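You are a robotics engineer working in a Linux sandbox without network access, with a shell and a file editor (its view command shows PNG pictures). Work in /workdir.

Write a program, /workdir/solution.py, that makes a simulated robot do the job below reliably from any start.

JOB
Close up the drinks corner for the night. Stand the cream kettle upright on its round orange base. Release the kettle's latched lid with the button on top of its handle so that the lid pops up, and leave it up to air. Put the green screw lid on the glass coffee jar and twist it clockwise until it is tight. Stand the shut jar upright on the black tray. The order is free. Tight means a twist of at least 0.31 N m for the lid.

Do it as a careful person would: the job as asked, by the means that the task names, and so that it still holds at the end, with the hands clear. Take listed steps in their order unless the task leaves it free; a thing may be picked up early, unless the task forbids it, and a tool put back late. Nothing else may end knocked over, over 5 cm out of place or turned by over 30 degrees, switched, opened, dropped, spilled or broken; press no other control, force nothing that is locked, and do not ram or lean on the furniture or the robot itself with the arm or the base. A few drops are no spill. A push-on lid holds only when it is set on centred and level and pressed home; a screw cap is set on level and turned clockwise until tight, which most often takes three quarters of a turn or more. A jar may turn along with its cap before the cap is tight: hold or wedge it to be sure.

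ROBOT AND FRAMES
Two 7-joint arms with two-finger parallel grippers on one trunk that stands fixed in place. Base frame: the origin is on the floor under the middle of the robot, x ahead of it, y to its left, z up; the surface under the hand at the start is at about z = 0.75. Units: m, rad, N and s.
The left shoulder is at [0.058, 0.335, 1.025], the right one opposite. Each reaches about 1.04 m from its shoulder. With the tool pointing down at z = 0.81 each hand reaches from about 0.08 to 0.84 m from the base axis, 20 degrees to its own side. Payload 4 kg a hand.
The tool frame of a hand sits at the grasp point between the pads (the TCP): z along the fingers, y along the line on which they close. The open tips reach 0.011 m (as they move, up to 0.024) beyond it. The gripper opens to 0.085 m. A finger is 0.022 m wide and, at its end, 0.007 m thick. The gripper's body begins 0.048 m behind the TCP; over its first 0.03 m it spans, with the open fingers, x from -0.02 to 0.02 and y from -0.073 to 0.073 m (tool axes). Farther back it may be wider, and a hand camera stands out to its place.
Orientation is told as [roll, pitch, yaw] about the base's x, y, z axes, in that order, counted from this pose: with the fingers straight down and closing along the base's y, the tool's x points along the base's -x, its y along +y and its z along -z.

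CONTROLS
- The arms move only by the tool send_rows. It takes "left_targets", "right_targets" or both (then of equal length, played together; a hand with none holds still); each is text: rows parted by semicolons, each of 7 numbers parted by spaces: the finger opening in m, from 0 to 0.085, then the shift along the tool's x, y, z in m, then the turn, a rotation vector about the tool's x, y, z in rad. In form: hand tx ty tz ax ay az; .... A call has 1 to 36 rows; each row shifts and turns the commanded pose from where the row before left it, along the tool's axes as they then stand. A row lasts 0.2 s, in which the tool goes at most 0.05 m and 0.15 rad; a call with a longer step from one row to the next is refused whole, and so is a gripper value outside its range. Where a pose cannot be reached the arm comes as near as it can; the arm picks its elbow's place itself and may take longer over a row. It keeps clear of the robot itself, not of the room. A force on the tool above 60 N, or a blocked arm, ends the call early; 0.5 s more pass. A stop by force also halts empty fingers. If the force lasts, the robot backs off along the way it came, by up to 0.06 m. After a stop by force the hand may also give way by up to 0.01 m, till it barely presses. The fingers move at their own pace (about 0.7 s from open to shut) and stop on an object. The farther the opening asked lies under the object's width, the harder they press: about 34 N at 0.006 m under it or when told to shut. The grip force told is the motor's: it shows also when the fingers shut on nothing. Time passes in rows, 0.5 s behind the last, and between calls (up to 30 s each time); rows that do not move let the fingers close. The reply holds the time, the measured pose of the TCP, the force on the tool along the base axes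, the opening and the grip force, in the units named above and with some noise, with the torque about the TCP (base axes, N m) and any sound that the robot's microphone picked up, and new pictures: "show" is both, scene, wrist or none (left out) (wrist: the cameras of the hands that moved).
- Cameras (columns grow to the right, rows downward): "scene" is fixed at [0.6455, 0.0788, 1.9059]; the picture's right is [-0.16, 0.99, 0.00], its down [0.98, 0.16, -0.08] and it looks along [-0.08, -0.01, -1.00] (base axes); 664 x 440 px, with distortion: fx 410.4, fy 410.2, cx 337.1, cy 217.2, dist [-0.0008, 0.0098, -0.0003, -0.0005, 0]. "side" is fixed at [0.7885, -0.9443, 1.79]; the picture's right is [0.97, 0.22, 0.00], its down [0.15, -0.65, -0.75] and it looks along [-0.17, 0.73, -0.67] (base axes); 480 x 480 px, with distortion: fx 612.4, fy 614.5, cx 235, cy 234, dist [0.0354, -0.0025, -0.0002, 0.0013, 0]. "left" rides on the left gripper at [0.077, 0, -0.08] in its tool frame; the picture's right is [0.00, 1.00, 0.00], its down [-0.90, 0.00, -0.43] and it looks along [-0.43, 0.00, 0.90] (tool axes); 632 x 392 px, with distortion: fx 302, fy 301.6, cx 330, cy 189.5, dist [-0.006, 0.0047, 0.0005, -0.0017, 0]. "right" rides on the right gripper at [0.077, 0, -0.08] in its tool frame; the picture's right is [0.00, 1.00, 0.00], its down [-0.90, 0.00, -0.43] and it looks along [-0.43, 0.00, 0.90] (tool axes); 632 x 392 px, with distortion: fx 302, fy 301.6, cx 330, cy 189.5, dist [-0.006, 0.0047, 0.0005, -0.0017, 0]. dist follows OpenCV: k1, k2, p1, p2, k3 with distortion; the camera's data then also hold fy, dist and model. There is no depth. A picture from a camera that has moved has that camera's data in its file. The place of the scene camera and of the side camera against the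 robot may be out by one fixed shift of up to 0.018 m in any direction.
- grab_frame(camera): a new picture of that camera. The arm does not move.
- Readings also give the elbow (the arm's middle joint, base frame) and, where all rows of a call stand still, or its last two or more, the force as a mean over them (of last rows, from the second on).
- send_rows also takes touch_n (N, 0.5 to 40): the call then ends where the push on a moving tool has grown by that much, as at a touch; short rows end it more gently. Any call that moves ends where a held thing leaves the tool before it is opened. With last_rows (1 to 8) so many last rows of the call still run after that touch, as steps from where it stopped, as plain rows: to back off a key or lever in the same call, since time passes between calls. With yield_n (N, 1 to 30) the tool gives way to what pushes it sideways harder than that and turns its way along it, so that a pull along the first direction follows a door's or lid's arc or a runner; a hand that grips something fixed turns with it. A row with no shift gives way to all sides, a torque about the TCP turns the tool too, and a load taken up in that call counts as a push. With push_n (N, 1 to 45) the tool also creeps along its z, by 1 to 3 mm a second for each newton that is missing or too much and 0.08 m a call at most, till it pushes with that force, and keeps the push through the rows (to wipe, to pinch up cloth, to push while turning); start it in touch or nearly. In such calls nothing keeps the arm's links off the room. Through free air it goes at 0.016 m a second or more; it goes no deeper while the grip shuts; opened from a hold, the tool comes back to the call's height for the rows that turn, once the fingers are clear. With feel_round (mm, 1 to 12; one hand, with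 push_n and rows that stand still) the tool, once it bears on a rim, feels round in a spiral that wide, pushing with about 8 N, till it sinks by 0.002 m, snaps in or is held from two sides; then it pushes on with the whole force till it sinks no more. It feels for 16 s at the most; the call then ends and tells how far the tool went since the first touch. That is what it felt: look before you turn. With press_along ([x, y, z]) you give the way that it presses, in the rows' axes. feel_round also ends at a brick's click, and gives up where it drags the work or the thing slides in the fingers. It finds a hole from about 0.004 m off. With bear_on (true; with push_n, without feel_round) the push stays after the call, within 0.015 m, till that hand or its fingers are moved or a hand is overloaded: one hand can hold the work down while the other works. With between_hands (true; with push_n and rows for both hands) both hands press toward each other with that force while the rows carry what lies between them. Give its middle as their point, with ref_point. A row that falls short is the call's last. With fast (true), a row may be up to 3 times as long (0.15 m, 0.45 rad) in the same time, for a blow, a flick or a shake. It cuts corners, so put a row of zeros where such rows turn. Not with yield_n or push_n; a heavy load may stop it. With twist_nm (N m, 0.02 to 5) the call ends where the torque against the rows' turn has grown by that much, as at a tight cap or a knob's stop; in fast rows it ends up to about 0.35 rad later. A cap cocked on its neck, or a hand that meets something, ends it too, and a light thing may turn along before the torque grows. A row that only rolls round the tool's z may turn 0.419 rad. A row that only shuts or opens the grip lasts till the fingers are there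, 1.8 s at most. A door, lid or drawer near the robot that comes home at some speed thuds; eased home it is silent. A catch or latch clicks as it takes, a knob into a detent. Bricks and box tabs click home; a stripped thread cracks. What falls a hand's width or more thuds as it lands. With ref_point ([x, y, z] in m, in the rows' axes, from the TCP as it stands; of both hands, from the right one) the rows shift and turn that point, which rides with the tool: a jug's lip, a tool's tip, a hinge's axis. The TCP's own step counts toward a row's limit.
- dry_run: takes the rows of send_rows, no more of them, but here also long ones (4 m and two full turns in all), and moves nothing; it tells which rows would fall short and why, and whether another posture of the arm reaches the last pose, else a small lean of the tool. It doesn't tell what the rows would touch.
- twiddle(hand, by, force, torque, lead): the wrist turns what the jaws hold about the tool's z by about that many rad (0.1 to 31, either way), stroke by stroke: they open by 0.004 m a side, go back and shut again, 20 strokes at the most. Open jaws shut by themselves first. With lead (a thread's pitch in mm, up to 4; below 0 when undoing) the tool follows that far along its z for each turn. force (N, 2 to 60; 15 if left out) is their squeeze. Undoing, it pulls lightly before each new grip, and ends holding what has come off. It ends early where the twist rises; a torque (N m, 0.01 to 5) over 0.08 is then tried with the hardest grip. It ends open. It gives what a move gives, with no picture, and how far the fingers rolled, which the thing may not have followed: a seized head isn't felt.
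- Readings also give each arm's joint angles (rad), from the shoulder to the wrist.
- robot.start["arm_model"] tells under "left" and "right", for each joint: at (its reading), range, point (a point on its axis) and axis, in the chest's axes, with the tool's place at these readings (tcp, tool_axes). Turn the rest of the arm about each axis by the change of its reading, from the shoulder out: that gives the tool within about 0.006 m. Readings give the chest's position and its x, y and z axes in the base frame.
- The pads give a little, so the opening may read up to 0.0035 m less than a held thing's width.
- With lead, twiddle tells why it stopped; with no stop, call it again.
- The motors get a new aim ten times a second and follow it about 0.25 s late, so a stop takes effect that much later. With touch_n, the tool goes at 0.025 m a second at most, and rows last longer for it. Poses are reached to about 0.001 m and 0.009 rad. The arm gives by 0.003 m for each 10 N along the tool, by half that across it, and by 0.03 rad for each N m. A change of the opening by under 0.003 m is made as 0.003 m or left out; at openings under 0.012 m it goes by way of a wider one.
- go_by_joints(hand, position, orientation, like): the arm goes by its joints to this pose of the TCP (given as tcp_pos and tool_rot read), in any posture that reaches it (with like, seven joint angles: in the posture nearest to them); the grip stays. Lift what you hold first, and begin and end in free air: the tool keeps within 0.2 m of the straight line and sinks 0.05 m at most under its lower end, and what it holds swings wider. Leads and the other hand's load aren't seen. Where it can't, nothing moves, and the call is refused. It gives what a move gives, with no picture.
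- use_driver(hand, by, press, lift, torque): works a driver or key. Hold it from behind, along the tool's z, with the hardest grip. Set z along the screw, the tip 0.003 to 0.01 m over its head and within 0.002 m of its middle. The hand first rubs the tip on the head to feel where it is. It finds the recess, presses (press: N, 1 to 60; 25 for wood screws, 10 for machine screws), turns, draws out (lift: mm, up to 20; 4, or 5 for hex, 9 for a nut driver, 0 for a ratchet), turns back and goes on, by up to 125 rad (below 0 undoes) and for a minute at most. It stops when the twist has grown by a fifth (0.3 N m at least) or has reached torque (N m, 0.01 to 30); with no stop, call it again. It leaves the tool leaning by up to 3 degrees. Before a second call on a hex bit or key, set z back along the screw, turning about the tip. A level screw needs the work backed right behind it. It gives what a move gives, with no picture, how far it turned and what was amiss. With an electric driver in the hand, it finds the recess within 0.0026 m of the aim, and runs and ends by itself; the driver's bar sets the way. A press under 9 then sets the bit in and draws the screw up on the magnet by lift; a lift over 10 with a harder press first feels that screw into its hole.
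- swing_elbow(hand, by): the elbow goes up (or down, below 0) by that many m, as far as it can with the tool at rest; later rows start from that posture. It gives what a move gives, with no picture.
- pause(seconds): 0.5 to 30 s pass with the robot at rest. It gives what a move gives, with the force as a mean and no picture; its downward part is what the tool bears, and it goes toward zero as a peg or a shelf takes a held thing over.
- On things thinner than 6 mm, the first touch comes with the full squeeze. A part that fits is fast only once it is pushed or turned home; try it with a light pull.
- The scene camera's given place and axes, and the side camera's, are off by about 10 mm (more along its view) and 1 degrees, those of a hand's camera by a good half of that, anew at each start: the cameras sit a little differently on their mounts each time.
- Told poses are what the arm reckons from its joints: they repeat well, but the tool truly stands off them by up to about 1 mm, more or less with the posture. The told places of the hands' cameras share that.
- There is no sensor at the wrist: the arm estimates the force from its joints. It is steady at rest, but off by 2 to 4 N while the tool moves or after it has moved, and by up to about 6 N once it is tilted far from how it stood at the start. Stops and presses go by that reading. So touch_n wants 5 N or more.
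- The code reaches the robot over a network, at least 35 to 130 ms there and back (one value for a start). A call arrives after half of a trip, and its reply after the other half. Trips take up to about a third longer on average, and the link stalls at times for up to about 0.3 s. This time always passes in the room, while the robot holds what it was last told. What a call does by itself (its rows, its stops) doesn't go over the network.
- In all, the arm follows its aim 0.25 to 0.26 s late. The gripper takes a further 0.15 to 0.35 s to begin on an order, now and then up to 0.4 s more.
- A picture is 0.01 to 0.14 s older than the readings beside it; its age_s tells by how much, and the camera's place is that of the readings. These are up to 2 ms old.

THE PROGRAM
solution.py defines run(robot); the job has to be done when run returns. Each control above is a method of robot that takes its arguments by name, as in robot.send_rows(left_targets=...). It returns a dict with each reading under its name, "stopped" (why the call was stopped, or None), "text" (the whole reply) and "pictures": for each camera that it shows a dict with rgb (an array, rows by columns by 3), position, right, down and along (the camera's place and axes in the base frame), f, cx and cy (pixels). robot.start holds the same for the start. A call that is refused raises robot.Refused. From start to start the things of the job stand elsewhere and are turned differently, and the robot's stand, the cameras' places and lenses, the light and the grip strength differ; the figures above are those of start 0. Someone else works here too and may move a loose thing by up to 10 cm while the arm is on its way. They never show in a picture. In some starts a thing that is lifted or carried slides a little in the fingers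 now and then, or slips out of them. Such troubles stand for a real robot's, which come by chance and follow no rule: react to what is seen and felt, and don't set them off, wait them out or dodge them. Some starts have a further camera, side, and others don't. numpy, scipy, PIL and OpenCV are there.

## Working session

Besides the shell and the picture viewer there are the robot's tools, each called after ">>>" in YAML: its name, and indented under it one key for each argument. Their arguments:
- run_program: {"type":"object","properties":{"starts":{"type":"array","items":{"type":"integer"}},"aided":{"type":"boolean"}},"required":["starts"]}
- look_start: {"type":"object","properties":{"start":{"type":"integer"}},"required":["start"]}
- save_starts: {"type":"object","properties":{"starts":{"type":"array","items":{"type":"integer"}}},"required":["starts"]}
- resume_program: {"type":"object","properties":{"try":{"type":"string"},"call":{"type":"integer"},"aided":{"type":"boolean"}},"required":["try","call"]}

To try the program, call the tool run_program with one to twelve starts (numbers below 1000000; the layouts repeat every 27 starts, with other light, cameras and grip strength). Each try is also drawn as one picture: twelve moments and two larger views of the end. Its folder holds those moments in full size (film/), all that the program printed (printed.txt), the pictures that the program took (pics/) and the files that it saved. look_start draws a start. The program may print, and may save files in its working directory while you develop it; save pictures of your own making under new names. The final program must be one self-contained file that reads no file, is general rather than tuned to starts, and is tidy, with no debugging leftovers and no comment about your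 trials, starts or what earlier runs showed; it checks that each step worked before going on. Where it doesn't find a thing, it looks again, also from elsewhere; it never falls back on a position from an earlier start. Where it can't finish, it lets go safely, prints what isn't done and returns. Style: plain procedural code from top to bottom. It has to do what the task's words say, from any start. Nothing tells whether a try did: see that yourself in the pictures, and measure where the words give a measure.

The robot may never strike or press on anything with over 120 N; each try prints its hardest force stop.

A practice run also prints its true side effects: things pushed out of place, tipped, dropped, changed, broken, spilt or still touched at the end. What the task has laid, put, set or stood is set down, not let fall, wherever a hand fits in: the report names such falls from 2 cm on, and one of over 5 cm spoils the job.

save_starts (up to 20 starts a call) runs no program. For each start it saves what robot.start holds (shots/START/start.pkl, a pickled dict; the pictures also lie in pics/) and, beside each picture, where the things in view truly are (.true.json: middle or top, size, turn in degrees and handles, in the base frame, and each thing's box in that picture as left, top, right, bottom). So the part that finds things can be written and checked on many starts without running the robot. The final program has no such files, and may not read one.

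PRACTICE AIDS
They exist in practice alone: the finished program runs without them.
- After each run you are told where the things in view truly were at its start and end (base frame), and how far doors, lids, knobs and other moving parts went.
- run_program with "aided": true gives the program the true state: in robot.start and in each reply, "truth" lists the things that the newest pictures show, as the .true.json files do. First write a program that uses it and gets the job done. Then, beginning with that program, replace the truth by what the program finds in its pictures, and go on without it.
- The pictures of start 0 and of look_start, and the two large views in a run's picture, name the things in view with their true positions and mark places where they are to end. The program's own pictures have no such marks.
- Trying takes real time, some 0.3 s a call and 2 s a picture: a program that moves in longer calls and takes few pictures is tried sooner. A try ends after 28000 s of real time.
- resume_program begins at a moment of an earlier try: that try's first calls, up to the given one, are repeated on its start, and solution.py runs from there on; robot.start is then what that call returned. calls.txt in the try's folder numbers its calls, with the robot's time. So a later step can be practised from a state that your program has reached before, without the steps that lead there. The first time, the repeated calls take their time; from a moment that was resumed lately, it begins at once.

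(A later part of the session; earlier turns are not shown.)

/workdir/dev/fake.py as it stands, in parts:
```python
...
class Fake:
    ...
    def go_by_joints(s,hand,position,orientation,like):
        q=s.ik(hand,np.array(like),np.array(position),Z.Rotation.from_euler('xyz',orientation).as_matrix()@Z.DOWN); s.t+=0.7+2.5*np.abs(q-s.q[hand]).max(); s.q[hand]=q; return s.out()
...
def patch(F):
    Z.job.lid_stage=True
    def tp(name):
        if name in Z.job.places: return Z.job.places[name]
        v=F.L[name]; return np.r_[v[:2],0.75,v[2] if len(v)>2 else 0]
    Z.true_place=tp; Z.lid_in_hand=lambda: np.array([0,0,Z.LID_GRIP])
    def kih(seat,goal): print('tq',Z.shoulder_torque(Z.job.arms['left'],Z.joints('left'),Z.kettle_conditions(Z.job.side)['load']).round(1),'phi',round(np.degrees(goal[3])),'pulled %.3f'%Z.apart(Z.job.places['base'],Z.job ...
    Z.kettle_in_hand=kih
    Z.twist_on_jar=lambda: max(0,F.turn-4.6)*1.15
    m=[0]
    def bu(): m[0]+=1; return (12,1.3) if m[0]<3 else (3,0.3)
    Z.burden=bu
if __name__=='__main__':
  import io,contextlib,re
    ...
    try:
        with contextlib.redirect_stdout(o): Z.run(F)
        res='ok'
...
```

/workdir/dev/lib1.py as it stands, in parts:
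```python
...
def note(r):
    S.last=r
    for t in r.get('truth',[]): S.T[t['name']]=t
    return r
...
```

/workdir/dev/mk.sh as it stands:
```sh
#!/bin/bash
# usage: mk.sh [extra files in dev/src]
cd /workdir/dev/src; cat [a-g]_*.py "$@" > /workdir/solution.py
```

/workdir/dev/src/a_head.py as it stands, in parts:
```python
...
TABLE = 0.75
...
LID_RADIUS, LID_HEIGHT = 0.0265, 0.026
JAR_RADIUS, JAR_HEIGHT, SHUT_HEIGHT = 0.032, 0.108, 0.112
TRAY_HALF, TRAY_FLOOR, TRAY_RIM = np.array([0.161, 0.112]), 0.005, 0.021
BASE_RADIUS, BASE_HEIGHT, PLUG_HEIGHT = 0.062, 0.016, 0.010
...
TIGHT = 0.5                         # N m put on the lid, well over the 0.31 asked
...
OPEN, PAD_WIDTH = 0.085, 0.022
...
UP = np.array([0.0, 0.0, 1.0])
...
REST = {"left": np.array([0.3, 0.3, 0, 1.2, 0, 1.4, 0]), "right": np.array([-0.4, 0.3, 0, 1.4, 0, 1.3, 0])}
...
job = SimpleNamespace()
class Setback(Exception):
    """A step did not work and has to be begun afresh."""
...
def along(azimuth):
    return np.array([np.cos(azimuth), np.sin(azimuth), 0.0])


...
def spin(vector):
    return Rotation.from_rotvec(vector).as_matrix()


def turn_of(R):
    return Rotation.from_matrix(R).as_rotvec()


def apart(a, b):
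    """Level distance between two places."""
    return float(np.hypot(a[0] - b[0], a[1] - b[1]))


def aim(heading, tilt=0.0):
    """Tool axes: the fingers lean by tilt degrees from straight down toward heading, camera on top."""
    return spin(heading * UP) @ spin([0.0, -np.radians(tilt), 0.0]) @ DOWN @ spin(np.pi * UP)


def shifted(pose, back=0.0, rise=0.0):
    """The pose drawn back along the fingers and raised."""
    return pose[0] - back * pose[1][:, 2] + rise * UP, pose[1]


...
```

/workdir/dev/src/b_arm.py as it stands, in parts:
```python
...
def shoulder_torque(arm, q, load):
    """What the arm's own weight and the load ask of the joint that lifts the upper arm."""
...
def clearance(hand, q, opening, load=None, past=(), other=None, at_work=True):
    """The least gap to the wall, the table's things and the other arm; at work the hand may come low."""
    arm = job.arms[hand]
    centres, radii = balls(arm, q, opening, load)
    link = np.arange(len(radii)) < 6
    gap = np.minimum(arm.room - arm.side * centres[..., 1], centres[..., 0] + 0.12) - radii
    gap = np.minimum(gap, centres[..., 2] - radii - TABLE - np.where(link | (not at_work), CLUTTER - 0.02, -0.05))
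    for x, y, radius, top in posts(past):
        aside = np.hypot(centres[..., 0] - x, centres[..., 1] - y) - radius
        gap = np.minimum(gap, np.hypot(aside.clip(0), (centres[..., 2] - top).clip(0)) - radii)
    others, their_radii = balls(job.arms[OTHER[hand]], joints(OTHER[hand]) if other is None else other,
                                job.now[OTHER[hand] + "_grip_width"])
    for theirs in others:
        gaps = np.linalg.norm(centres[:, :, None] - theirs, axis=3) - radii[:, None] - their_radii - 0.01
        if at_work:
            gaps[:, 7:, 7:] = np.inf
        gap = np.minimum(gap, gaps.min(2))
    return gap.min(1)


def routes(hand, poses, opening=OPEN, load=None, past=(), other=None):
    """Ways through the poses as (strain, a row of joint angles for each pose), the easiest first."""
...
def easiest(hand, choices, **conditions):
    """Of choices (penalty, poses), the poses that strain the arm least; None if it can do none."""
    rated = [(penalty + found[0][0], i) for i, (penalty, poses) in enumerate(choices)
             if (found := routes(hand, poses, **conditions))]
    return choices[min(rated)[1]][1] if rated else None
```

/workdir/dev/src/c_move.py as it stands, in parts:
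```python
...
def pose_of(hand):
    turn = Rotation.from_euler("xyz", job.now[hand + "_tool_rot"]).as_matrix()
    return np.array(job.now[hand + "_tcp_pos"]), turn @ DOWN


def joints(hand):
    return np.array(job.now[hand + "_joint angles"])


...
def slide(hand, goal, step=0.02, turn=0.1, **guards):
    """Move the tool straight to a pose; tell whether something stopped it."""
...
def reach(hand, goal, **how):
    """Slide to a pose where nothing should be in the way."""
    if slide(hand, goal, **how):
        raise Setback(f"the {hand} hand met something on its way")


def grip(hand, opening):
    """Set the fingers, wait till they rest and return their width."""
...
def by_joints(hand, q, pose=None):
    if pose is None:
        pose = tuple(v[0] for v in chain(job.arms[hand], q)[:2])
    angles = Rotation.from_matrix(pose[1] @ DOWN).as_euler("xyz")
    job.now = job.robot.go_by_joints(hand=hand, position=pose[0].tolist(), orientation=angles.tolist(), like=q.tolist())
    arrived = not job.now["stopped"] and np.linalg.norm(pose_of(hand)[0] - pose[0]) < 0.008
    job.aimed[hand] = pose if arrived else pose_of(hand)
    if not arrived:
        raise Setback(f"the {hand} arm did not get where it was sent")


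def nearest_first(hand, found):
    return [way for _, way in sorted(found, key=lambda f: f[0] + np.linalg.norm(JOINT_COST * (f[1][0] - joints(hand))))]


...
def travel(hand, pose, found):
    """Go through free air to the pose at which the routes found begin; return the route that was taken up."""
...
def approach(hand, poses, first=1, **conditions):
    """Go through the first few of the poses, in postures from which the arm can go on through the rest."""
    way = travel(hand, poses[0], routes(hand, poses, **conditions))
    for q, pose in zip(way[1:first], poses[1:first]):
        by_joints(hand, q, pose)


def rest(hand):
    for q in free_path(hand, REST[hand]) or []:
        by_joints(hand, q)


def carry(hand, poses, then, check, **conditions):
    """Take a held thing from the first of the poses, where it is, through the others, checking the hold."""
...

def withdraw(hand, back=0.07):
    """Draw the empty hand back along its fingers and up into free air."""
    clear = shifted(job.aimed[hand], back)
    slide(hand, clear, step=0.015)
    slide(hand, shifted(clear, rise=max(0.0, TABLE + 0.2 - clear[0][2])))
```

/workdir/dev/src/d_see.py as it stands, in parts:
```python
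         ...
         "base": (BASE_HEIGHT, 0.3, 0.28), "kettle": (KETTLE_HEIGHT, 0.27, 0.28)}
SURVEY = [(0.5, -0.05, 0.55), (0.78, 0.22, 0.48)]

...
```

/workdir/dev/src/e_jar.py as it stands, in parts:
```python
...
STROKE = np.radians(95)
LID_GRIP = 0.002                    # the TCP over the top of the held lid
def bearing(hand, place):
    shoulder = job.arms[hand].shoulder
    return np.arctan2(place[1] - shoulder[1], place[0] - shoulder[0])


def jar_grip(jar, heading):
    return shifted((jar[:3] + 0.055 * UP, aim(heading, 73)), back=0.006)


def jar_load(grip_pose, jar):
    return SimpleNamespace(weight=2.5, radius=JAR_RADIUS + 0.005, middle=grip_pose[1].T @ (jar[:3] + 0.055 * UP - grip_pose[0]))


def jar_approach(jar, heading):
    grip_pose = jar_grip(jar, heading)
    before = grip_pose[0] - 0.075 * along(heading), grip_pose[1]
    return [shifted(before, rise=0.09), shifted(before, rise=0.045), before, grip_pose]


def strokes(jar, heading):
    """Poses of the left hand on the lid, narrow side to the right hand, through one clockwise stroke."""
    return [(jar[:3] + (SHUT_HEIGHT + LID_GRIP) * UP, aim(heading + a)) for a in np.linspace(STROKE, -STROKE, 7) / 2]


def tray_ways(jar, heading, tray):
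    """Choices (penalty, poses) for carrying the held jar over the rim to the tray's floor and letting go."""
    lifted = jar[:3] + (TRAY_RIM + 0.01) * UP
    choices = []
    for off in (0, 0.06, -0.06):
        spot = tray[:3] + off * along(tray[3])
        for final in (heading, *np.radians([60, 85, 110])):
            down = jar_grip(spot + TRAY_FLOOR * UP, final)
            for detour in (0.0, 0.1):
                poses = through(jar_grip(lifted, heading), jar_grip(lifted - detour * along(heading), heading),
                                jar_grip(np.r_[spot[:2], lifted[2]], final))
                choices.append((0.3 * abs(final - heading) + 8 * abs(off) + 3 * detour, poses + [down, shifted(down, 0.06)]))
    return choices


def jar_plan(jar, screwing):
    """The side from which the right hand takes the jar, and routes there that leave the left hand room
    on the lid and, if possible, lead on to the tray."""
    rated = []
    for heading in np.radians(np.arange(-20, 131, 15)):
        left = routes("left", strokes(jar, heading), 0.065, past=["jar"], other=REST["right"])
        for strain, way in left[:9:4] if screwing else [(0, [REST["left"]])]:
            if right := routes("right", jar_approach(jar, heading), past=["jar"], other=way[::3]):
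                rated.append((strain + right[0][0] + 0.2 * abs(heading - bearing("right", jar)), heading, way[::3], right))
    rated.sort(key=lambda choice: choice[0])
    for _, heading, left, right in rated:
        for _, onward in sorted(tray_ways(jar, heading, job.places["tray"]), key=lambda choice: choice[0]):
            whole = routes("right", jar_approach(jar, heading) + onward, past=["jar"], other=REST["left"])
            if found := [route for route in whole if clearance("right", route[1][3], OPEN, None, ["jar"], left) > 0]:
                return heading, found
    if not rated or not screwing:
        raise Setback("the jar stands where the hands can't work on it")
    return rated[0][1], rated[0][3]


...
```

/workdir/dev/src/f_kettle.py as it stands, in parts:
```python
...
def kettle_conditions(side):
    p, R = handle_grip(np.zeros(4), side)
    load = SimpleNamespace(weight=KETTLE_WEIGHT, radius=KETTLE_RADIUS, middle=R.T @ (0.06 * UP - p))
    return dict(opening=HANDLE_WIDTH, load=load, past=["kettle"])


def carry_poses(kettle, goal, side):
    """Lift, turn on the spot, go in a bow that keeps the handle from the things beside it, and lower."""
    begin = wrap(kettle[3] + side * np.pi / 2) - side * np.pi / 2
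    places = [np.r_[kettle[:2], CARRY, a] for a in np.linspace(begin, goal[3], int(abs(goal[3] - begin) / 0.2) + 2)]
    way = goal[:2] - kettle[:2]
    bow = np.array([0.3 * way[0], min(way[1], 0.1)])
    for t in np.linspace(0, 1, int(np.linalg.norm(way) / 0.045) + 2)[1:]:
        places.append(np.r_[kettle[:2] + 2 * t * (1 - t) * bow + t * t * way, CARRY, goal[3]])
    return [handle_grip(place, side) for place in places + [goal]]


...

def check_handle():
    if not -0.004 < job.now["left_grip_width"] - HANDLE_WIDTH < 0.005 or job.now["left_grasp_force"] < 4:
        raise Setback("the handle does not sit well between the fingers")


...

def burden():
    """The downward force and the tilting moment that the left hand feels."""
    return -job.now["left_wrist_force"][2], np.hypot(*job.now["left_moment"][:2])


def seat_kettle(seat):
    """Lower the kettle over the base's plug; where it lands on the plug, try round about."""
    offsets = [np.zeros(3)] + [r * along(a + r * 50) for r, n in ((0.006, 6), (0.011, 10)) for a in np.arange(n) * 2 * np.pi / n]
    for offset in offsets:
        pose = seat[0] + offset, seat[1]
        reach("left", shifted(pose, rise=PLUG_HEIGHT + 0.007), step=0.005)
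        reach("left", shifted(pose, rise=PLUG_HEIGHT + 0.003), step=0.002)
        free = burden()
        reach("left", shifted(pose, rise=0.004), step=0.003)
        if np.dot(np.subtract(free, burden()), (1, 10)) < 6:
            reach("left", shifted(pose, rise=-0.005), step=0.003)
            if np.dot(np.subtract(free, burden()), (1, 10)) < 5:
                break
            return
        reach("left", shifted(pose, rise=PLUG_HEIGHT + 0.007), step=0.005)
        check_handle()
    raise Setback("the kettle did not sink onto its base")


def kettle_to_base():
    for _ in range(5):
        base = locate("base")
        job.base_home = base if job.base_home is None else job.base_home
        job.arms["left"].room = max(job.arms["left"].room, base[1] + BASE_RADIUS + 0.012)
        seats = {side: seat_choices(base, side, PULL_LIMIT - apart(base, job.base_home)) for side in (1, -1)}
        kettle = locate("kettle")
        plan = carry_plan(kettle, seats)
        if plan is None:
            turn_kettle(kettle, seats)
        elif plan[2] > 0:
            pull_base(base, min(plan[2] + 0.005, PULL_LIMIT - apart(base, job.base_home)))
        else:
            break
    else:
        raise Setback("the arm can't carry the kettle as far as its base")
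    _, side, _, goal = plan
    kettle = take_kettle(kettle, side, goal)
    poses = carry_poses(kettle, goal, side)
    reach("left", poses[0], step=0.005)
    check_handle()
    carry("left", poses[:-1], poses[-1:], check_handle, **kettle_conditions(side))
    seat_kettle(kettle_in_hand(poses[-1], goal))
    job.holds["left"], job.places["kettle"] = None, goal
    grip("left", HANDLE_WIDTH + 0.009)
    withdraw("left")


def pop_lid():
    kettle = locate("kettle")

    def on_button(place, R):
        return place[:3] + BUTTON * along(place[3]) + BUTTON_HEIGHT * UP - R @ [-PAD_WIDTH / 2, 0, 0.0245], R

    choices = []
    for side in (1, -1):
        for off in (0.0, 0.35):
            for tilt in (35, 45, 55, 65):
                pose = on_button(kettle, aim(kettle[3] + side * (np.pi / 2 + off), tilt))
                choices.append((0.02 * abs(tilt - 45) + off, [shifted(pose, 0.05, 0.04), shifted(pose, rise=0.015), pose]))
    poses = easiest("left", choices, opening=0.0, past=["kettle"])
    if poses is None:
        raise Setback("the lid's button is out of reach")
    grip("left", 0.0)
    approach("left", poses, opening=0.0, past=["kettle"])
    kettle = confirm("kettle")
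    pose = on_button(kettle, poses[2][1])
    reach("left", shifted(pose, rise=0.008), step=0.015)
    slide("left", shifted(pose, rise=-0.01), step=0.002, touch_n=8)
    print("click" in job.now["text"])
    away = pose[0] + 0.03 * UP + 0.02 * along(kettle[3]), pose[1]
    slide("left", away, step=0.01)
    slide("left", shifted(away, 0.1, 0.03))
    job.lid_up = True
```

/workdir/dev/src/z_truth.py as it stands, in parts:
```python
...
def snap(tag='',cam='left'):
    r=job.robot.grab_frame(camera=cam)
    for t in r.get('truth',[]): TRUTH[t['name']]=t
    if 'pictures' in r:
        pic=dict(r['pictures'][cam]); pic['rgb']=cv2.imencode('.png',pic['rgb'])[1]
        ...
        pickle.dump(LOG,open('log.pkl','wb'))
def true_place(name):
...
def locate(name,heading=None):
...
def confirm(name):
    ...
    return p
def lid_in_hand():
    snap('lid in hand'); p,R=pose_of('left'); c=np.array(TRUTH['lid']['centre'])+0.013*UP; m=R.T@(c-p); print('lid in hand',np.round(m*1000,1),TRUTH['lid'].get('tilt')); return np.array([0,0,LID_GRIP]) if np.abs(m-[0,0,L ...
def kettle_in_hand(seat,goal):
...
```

View /workdir/runs/022_start12/film.png

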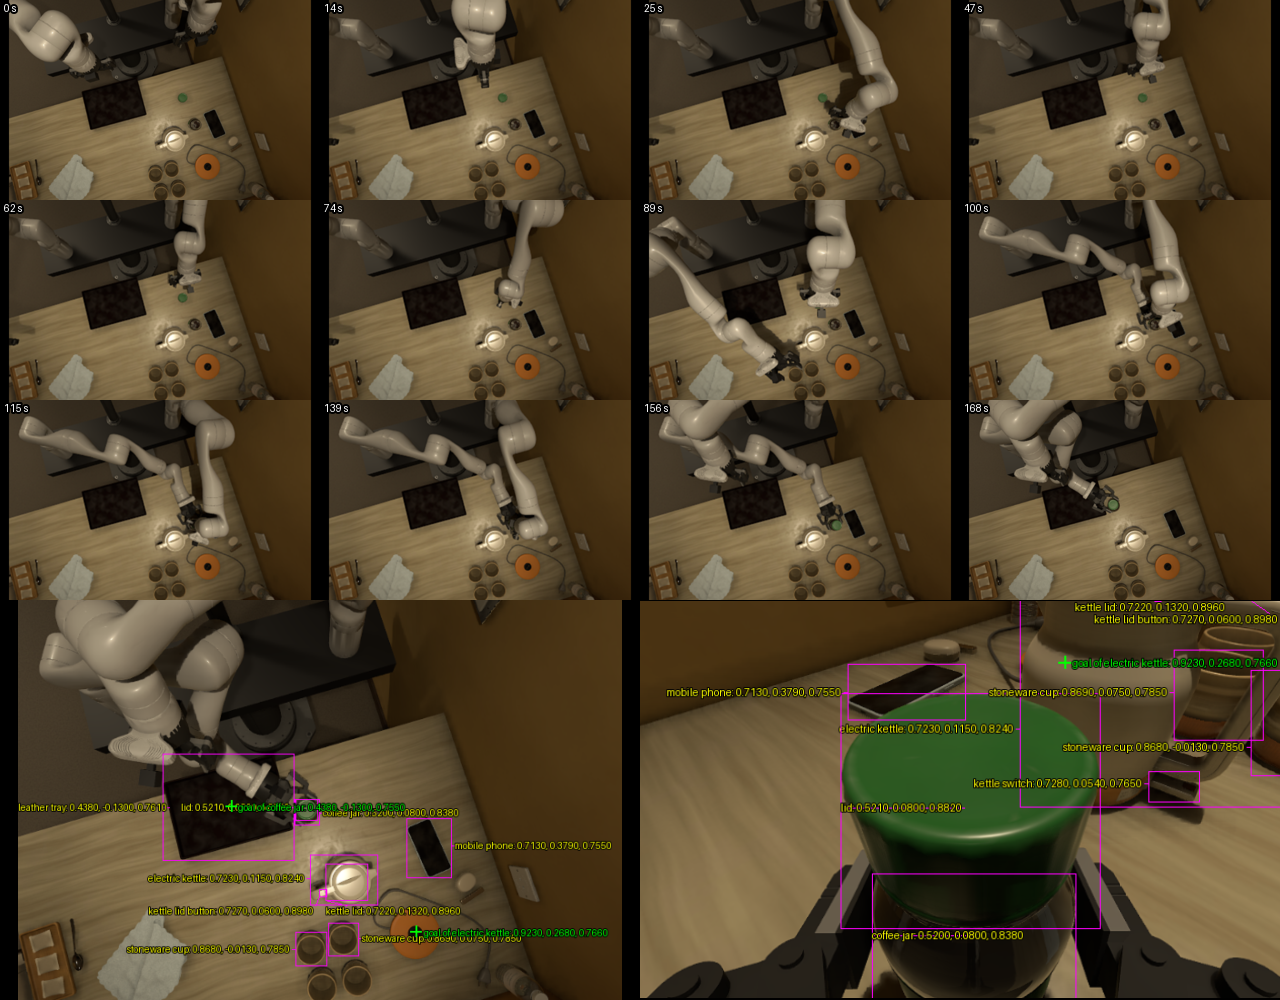

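```bash
cd /workdir && python - <<'E'
p='dev/src/b_arm.py'; s=open(p).read()
s=s.replace('''        if at_work:
            gaps[:, 7:, 7:] = np.inf''','''        if "jar" in past:
            gaps[:, 7:, 7:] = np.inf''')
open(p,'w').write(s)

p='dev/src/c_move.py'; s=open(p).read()
s=s.replace('''    job.now = job.robot.go_by_joints(hand=hand, position=pose[0].tolist(), orientation=angles.tolist(), like=q.tolist())
''','''    try:
        job.now = job.robot.go_by_joints(hand=hand, position=pose[0].tolist(), orientation=angles.tolist(), like=q.tolist())
    except job.robot.Refused:
        print("REFUSED",hand,np.round(q,2),np.round(joints(hand),2))
        if np.abs(q - joints(hand)).max() > 0.7:
            raise Setback(f"the {hand} arm can't go that way") from None
        return reach(hand, pose)
''')
a=s.index('def carry'); b=s.index('def withdraw')
s=s[:a]+'''def carry(hand, poses, then, sunk, **conditions):
    """Take a held thing from the first of the poses, where it is, through the others,
    the higher the more it has sunk in the fingers."""
    poses = poses[:1] * 3 + poses
    ways = [way for _, way in routes(hand, poses + then, **conditions) if np.abs(way[0] - joints(hand)).max() < 0.3]
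    if not ways:
        raise Setback(f"the {hand} arm can't go on from its posture")
    for q, pose in zip(ways[0], poses):
        if pose is not poses[0] or np.abs(q - joints(hand)).max() > 0.2:
            by_joints(hand, q, shifted(pose, rise=sunk()))


def lower(hand, most, lag=0.0025):
    """Lower a held thing in short steps till the hand stays behind its aim; tell whether it did."""
    for _ in range(int(most / 0.003)):
        reach(hand, shifted(job.aimed[hand], rise=-0.003))
        if pose_of(hand)[0][2] - job.aimed[hand][0][2] > lag:
            return True
    return False


'''+s[b:]
open(p,'w').write(s)

p='dev/src/d_see.py'; s=open(p).read()
s=s.replace("(0.78, 0.22, 0.48)","(0.84, 0.26, 0.5)")
open(p,'w').write(s)

p='dev/src/e_jar.py'; s=open(p).read()
a=s.index('def jar_plan')
s=s[:a]+'''def lid_approach(lid, **conditions):
    top = lid[:3] + (LID_HEIGHT + LID_GRIP) * UP
    choices = [(0.2 * abs(heading - 1.5), [(top + rise * UP, aim(heading)) for rise in (0.15, 0.11, 0.07, 0.0)])
               for heading in np.radians(np.arange(-75, 166, 15))]
    return easiest("left", choices, opening=0.075, **conditions)


def jar_plan(jar, screwing):
    """The side from which the right hand takes the jar, and routes there that leave the left hand room
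    to fetch and turn the lid and, if possible, lead on to the tray."""
    rated, usable = [], []
    for heading in np.radians(np.arange(-20, 131, 15)):
        left = routes("left", strokes(jar, heading), 0.065, past=["jar"], other=REST["right"])
        for strain, way in left[:9:4] if screwing else [(0, [REST["left"]])]:
            if right := routes("right", jar_approach(jar, heading), past=["jar"], other=way[::3]):
                rated.append((strain + right[0][0] + 0.2 * abs(heading - bearing("right", jar)), heading, way[::3], right))
    for _, heading, left, right in sorted(rated, key=lambda choice: choice[0]):
        if screwing and not lid_approach(job.places["lid"], other=right[0][1][-1]):
            continue
        usable.append((heading, right))
        for _, onward in sorted(tray_ways(jar, heading, job.places["tray"]), key=lambda choice: choice[0]):
            whole = routes("right", jar_approach(jar, heading) + onward, past=["jar"], other=REST["left"])
            if found := [route for route in whole if clearance("right", route[1][3], OPEN, None, ["jar"], left) > 0]:
                return heading, found
    if not usable or not screwing:
        raise Setback("the jar stands where the hands can't work on it")
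    return usable[0]


def check_lid():
    if abs(job.now["left_grip_width"] - 2 * LID_RADIUS) > 0.004:
        job.holds["left"] = None
        raise Setback("the lid is not between the fingers")


def check_jar():
    if abs(job.now["right_grip_width"] - 2 * JAR_RADIUS) > 0.008:
        job.holds["right"] = None
        raise Setback("the jar is not between the fingers")


def take_jar(screwing):
    """Close the right hand round the jar, watched by the left camera; return the hand's heading."""
    jar = locate("jar")
    heading, found = jar_plan(jar, screwing)
    poses = jar_approach(jar, heading)
    rest("left")
    grip("right", OPEN)
    way = travel("right", poses[0], found)
    for q, pose in zip(way[1:3], poses[1:3]):
        by_joints("right", q, pose)
    if apart(locate("jar", heading), jar) > 0.015:
        raise Setback("the jar has been moved")
    reach("right", jar_grip(job.places["jar"], heading), step=0.01, touch_n=15)
    job.holds["right"], job.taken_at["right"] = "jar", job.aimed["right"]
    grip("right", 0.0)
    check_jar()
    confirm("jar")
    return heading


def pick_lid():
    poses = lid_approach(job.places["lid"])
    if poses is None:
        raise Setback("the lid lies out of reach")
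    grip("left", 0.075)
    approach("left", poses, opening=0.075)
    reach("left", poses[2])
    lid = confirm("lid")
    reach("left", (lid[:3] + (LID_HEIGHT + LID_GRIP) * UP, poses[3][1]), step=0.01, touch_n=15)
    job.holds["left"], job.taken_at["left"] = "lid", job.aimed["left"]
    grip("left", 0.0)
    check_lid()
    reach("left", shifted(job.aimed["left"], rise=0.15))
    check_lid()


def set_lid_on(heading):
    """Lower the lid over the jar's neck, level and centred."""
    jar = job.places["jar"]
    start = strokes(jar, heading)[0]
    approach("left", [shifted(start, rise=0.06), shifted(start, rise=0.03), *strokes(jar, heading)], opening=0.065, past=["jar"])
    check_lid()
    slid = lid_in_hand()
    on = start[0] - start[1] @ slid, start[1]
    reach("left", shifted(on, rise=0.033))
    slide("left", shifted(on, rise=-0.012), step=0.004, touch_n=7)
    if pose_of("left")[0][2] - lid_in_hand()[2] > start[0][2] + 0.009:
        raise Setback("the lid did not go over the neck")
    return start


def twist_on_jar():
    """The clockwise torque that the holding hand takes from the jar."""
    return -job.now["right_moment"][2]


def screw_tight(heading):
    """Turn stroke by stroke; the last of the way in short steps that never turn back."""
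    for _ in range(14):
        idle, twists = twist_on_jar(), []
        end = aim(heading - STROKE / 2)
        slide("left", (job.aimed["left"][0], end), turn=0.06, push_n=6, twist_nm=0.25)
        while len(twists) < 4 or twists[-1] < 0.36 or max(twists[-3:]) > max(twists[:-3]) + 0.02:
            twists.append(twist_on_jar() - idle)
            left_over = turn_of(job.aimed["left"][1] @ end.T)[2]
            if twists[-1] >= TIGHT:
                return twists[-1]
            if left_over < (0.04 if twists[-1] < 0.15 else -0.3):
                break
            reach("left", (job.aimed["left"][0], spin(-0.06 * UP) @ job.aimed["left"][1]), turn=0.031)
        else:
            return max(twists)
        check_jar()
        job.holds["left"] = None
        grip("left", 0.064)
        reach("left", (job.lid_on[0], aim(heading + STROKE / 2)), turn=0.14)
        grip("left", 0.0)
        check_lid()
    raise Setback("the lid turns without getting tight")


def close_jar():
    heading = take_jar(screwing=True)
    pick_lid()
    job.lid_on = set_lid_on(heading)
    twist = screw_tight(heading)
    job.holds["left"] = None
    grip("left", 0.075)
    withdraw("left", 0.09)
    print(f"lid screwed on with {twist:.2f} N m")


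def jar_to_tray():
    if job.holds["right"] != "jar":
        take_jar(screwing=False)
    jar, grip_pose = job.places["jar"], job.aimed["right"]
    heading = np.arctan2(grip_pose[1][1, 2], grip_pose[1][0, 2])
    tray = locate("tray")
    rest("left")
    conditions = dict(opening=2 * JAR_RADIUS, load=jar_load(grip_pose, jar), past=["jar"])
    poses = easiest("right", tray_ways(jar, heading, tray), **conditions)
    if poses is None:
        raise Setback("the right arm finds no way to the tray")
    reach("right", poses[0], step=0.01)
    carry("right", poses[:-2], poses[-2:], jar_sunk, **conditions)
    if not slide("right", shifted(poses[-2], rise=jar_sunk() - 0.015), step=0.004, touch_n=7):
        raise Setback("the jar did not meet the tray")
    jar_sunk()
    job.holds["right"] = None
    grip("right", OPEN)
    job.places["jar"] = np.r_[(poses[-2][0] + poses[-2][1] @ conditions["load"].middle)[:2], TABLE + TRAY_FLOOR, 0]
    withdraw("right", 0.06)
    rest("right")
    locate("jar")


'''
s=s.replace("(TRAY_RIM + 0.01) * UP","(TRAY_RIM + 0.016) * UP")
open(p,'w').write(s)

p='dev/src/f_kettle.py'; s=open(p).read()
a=s.index('def burden'); b=s.index('def kettle_to_base')
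s=s[:a]+'''def seat_kettle(seat):
    """Lower the kettle over the base's plug; where it lands on the plug, try round about."""
    offsets = [np.zeros(3)] + [r * along(a + r * 50) for r, n in ((0.006, 6), (0.011, 10)) for a in np.arange(n) * 2 * np.pi / n]
    for offset in offsets:
        reach("left", shifted((seat[0] + offset, seat[1]), rise=kettle_sunk() + PLUG_HEIGHT + 0.005), step=0.005)
        if not lower("left", 0.036):
            break
        height = pose_of("left")[0][2] - kettle_sunk() - seat[0][2]
        print("height %.1f" % (height * 1000), end=" ")
        if abs(height) < 0.005:
            return lower("left", 0.006, lag=0.005)
        if height < 0:
            break
        reach("left", shifted(job.aimed["left"], rise=0.011), step=0.005)
    raise Setback("the kettle did not sink onto its base")


'''+s[b:]
s=s.replace('''    check_handle()
    carry("left", poses[:-1], poses[-1:], check_handle, **kettle_conditions(side))
    seat_kettle(kettle_in_hand(poses[-1], goal))''','''    carry("left", poses[:-1], poses[-1:], kettle_sunk, **kettle_conditions(side))
    seat_kettle(poses[-1])''')
s=s.replace('''    print("click" in job.now["text"])\n''','')
open(p,'w').write(s)

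p='dev/src/z_truth.py'; s=open(p).read()
a=s.index('def lid_in_hand')
s=s[:a]+'''def note(*a): print(*a,end=' ')
def mm(v): return np.round(np.array(v)*1000).astype(int)
def lid_in_hand():
    snap('lid in hand'); snap('lid over jar','right'); p,R=pose_of('left'); c=np.array(TRUTH['lid']['centre'])+0.013*UP; m=R.T@(c-p)-[0,0,LID_GRIP]
    if np.abs(m).max()>0.002: note('LID SLID',mm(m),TRUTH['lid'].get('tilt'))
    return np.zeros(3) if np.abs(m).max()<0.002 else m
REF={}
def jar_sunk():
    check_jar(); snap('jar in hand','right'); p,R=pose_of('right'); m=R.T@(np.array(TRUTH['lid']['centre'])-p); REF.setdefault('jar',m); d=R@(m-REF['jar'])
    if np.abs(d-REF.get('jd',0)).max()>0.002: note('JAR SLID',mm(d),TRUTH['coffee jar'].get('tilt'))
    REF['jd']=d; return -d[2]
def kettle_sunk():
    snap('kettle in hand'); p,R=pose_of('left'); m=R.T@(np.array(TRUTH['kettle lid button']['centre'])-p); REF.setdefault('k',m); d=R@(m-REF['k'])
    if np.abs(d-REF.get('kd',0)).max()>0.002: note('KETTLE SLID',mm(d),TRUTH['electric kettle'].get('tilt'),job.now['left_grip_width'])
    check_handle(); REF['kd']=d; return -d[2]
_take=take_kettle
def take_kettle(kettle,side,goal):
    job.side=side; k=_take(kettle,side,goal); kettle_sunk(); snap('kettle taken','scene'); note('side',side,job.now['left_grip_width'],job.now['left_grasp_force']); return k
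_seat=seat_kettle
def seat_kettle(seat):
    snap('kettle over','scene'); note('off',mm(true_place('kettle')-true_place('base'))[:2]); _seat(seat)
_twist=twist_on_jar
def twist_on_jar():
    t=_twist(); note('%d:%.2f/%.2f'%(np.degrees(turn_of(pose_of('left')[1]@aim(0).T)[2]),t,job.now['left_moment'][2])); return t
_screw=screw_tight
def screw_tight(h):
    snap('lid set','right'); y=TRUTH['lid'].get('yaw'),TRUTH['coffee jar'].get('yaw'); note('grip',job.now['right_grasp_force']); r=_screw(h); snap('lid tight','right'); note('turned',(y[0]-TRUTH['lid'].get('yaw'))%360,(y[1]-TRUTH['coffee jar'].get('yaw')+180)%360-180,TRUTH['lid']['centre'][2]); return r
def traced(f):
    def g(*a,**k):
        r=f(*a,**k); print('[%s %.0fs]'%(f.__name__,job.now['clock']),end=' '); return r
    return g
for _n in ('turn_kettle','pull_base','seat_kettle'): globals()[_n]=traced(globals()[_n])
_run=run
def run(robot):
    try: _run(robot)
    except Setback as e:
        import traceback; print('SETBACK',e,[f.name for f in traceback.extract_tb(e.__traceback__)][2:]); snap('fail'); snap('fail','scene')
'''
open(p,'w').write(s)

p='dev/fake.py'; s=open(p).read()
a=s.index("    Z.true_place=tp"); b=s.index("if __name__")
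s=s[:a]+'''    Z.true_place=tp; Z.lid_in_hand=lambda: np.zeros(3); Z.jar_sunk=Z.kettle_sunk=lambda: 0.0
    def seat(seat): print('tq',Z.shoulder_torque(Z.job.arms['left'],Z.joints('left'),Z.kettle_conditions(Z.job.side)['load']).round(1),'pulled %.3f'%Z.apart(Z.job.places['base'],Z.job.base_home),end=' '); Z.reach('left',seat)
    Z.seat_kettle=seat; Z.screw_tight=Z._screw
    Z.twist_on_jar=lambda: max(0,F.turn-4.6)*1.15
'''+s[b:]
s=s.replace("Z.run(F)","Z._run(F)").replace("0.0\\d+ 20|","0.0\\d+ 20 |")
open(p,'w').write(s)
E
dev/mk.sh z_truth.py; timeout 550 python dev/fake.py 2>&1 | cut -c1-200
```

```text
0 ok 224s 112 calls cpu 3  side 1 tq [34.3] pulled 0.000 
1 ok 225s 116 calls cpu 3  side 1 tq [32.] pulled 0.000 
2 ok 225s 118 calls cpu 4  [pull_base 167s] side -1 tq [33.4] pulled 0.025 
3 ok 232s 127 calls cpu 5  [turn_kettle 175s] side 1 tq [32.2] pulled 0.000 
4 ok 234s 133 calls cpu 3  [turn_kettle 175s] side 1 tq [32.7] pulled 0.000 
5 ok 257s 137 calls cpu 5  [turn_kettle 188s] side -1 tq [34.1] pulled 0.000 
6 ok 254s 134 calls cpu 11  [turn_kettle 196s] side -1 tq [31.3] pulled 0.000 
7 ok 240s 123 calls cpu 3  side -1 tq [31.3] pulled 0.000 
8 FAIL the jar stands where the hands can't work on it @ ['close_jar', 'take_jar', 'jar_plan'] 56s 16 calls cpu 4 
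9 ok 220s 116 calls cpu 3  side -1 tq [33.] pulled 0.000 
10 ok 202s 103 calls cpu 3  side 1 tq [34.] pulled 0.000 
11 ok 241s 127 calls cpu 3 calib 20 the left arm finds no free way  [turn_kettle 177s] side -1 tq [31.8] pulled 0.000 
12 FAIL the jar stands where the hands can't work on it @ ['close_jar', 'take_jar', 'jar_plan'] 50s 13 calls cpu 3 
13 ok 216s 107 calls cpu 2 calib 20 the left arm finds no free way  side -1 tq [31.7] pulled 0.000 
14 FAIL the jar stands where the hands can't work on it @ ['close_jar', 'take_jar', 'jar_plan'] 54s 16 calls cpu 3 
15 ok 215s 113 calls cpu 3  side 1 tq [33.5] pulled 0.000 
16 ok 242s 124 calls cpu 2  side -1 tq [33.9] pulled 0.000 
17 ok 266s 139 calls cpu 3  [turn_kettle 207s] side -1 tq [31.6] pulled 0.000 
18 ok 253s 137 calls cpu 3  [turn_kettle 191s] side 1 tq [33.1] pulled 0.000 
19 ok 204s 108 calls cpu 3  side 1 tq [33.5] pulled 0.000 
20 ok 225s 127 calls cpu 3  [turn_kettle 175s] side -1 tq [32.4] pulled 0.000 
21 ok 242s 127 calls cpu 3  side -1 tq [34.] pulled 0.000 
22 ok 222s 117 calls cpu 3  side 1 tq [32.] pulled 0.000 
23 ok 237s 129 calls cpu 3  [turn_kettle 178s] side -1 tq [31.3] pulled 0.000 
24 ok 256s 144 calls cpu 5  [turn_kettle 180s] [pull_base 200s] side -1 tq [33.4] pulled 0.035 
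25 FAIL the jar stands where the hands can't work on it @ ['close_jar', 'take_jar', 'jar_plan'] 48s 13 calls cpu 1 
26 ok 240s 128 calls cpu 3  [turn_kettle 174s] side -1 tq [34.] pulled 0.000 
```

```bash
cd /workdir && python - <<'E'
p='dev/src/e_jar.py'; s=open(p).read()
a=s.index('def jar_plan'); b=s.index('def check_lid')
s=s[:a]+'''def jar_plan(jar, screwing):
    """The side from which the right hand takes the jar, and routes there that leave the left hand room
    to turn the lid and, if possible, to fetch it afterwards, and that lead on to the tray."""
    rated = []
    for heading in np.radians(np.arange(-20, 131, 15)):
        left = routes("left", strokes(jar, heading), 0.065, past=["jar"], other=REST["right"])
        for strain, way in left[:9:4] if screwing else [(0, [REST["left"]])]:
            if right := routes("right", jar_approach(jar, heading), past=["jar"], other=way[::3]):
                strain += right[0][0] + 0.2 * abs(heading - bearing("right", jar))
                strain += screwing and not lid_approach(job.places["lid"], other=right[0][1][-1])
                rated.append((strain, heading, way[::3], right))
    rated.sort(key=lambda choice: choice[0])
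    for _, heading, left, right in rated:
        for _, onward in sorted(tray_ways(jar, heading, job.places["tray"]), key=lambda choice: choice[0]):
            whole = routes("right", jar_approach(jar, heading) + onward, past=["jar"], other=REST["left"])
            if found := [route for route in whole if clearance("right", route[1][3], OPEN, None, ["jar"], left) > 0]:
                return heading, found
    if not rated or not screwing:
        raise Setback("the jar stands where the hands can't work on it")
    return rated[0][1], rated[0][3]


'''+s[b:]
s=s.replace('''    rest("left")
    grip("right", OPEN)
    way = travel("right", poses[0], found)
''','''    if screwing and not lid_approach(job.places["lid"], other=nearest_first("right", found)[0][3]):
        pick_lid()
    rest("left")
    grip("right", OPEN)
    way = travel("right", poses[0], found)
''')
s=s.replace('''    pick_lid()
    job.lid_on''','''    if job.holds["left"] != "lid":
        pick_lid()
    job.lid_on''')
s=s.replace("np.arange(-75, 166, 15)","np.arange(-60, 151, 30)")
open(p,'w').write(s)
E
dev/mk.sh z_truth.py; timeout 550 python dev/fake.py 2>&1 | cut -c1-200 | grep -v " ok .*cpu [0-9] "
```

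```text
6 ok 254s 134 calls cpu 13  [turn_kettle 196s] side -1 tq [31.3] pulled 0.000 
```

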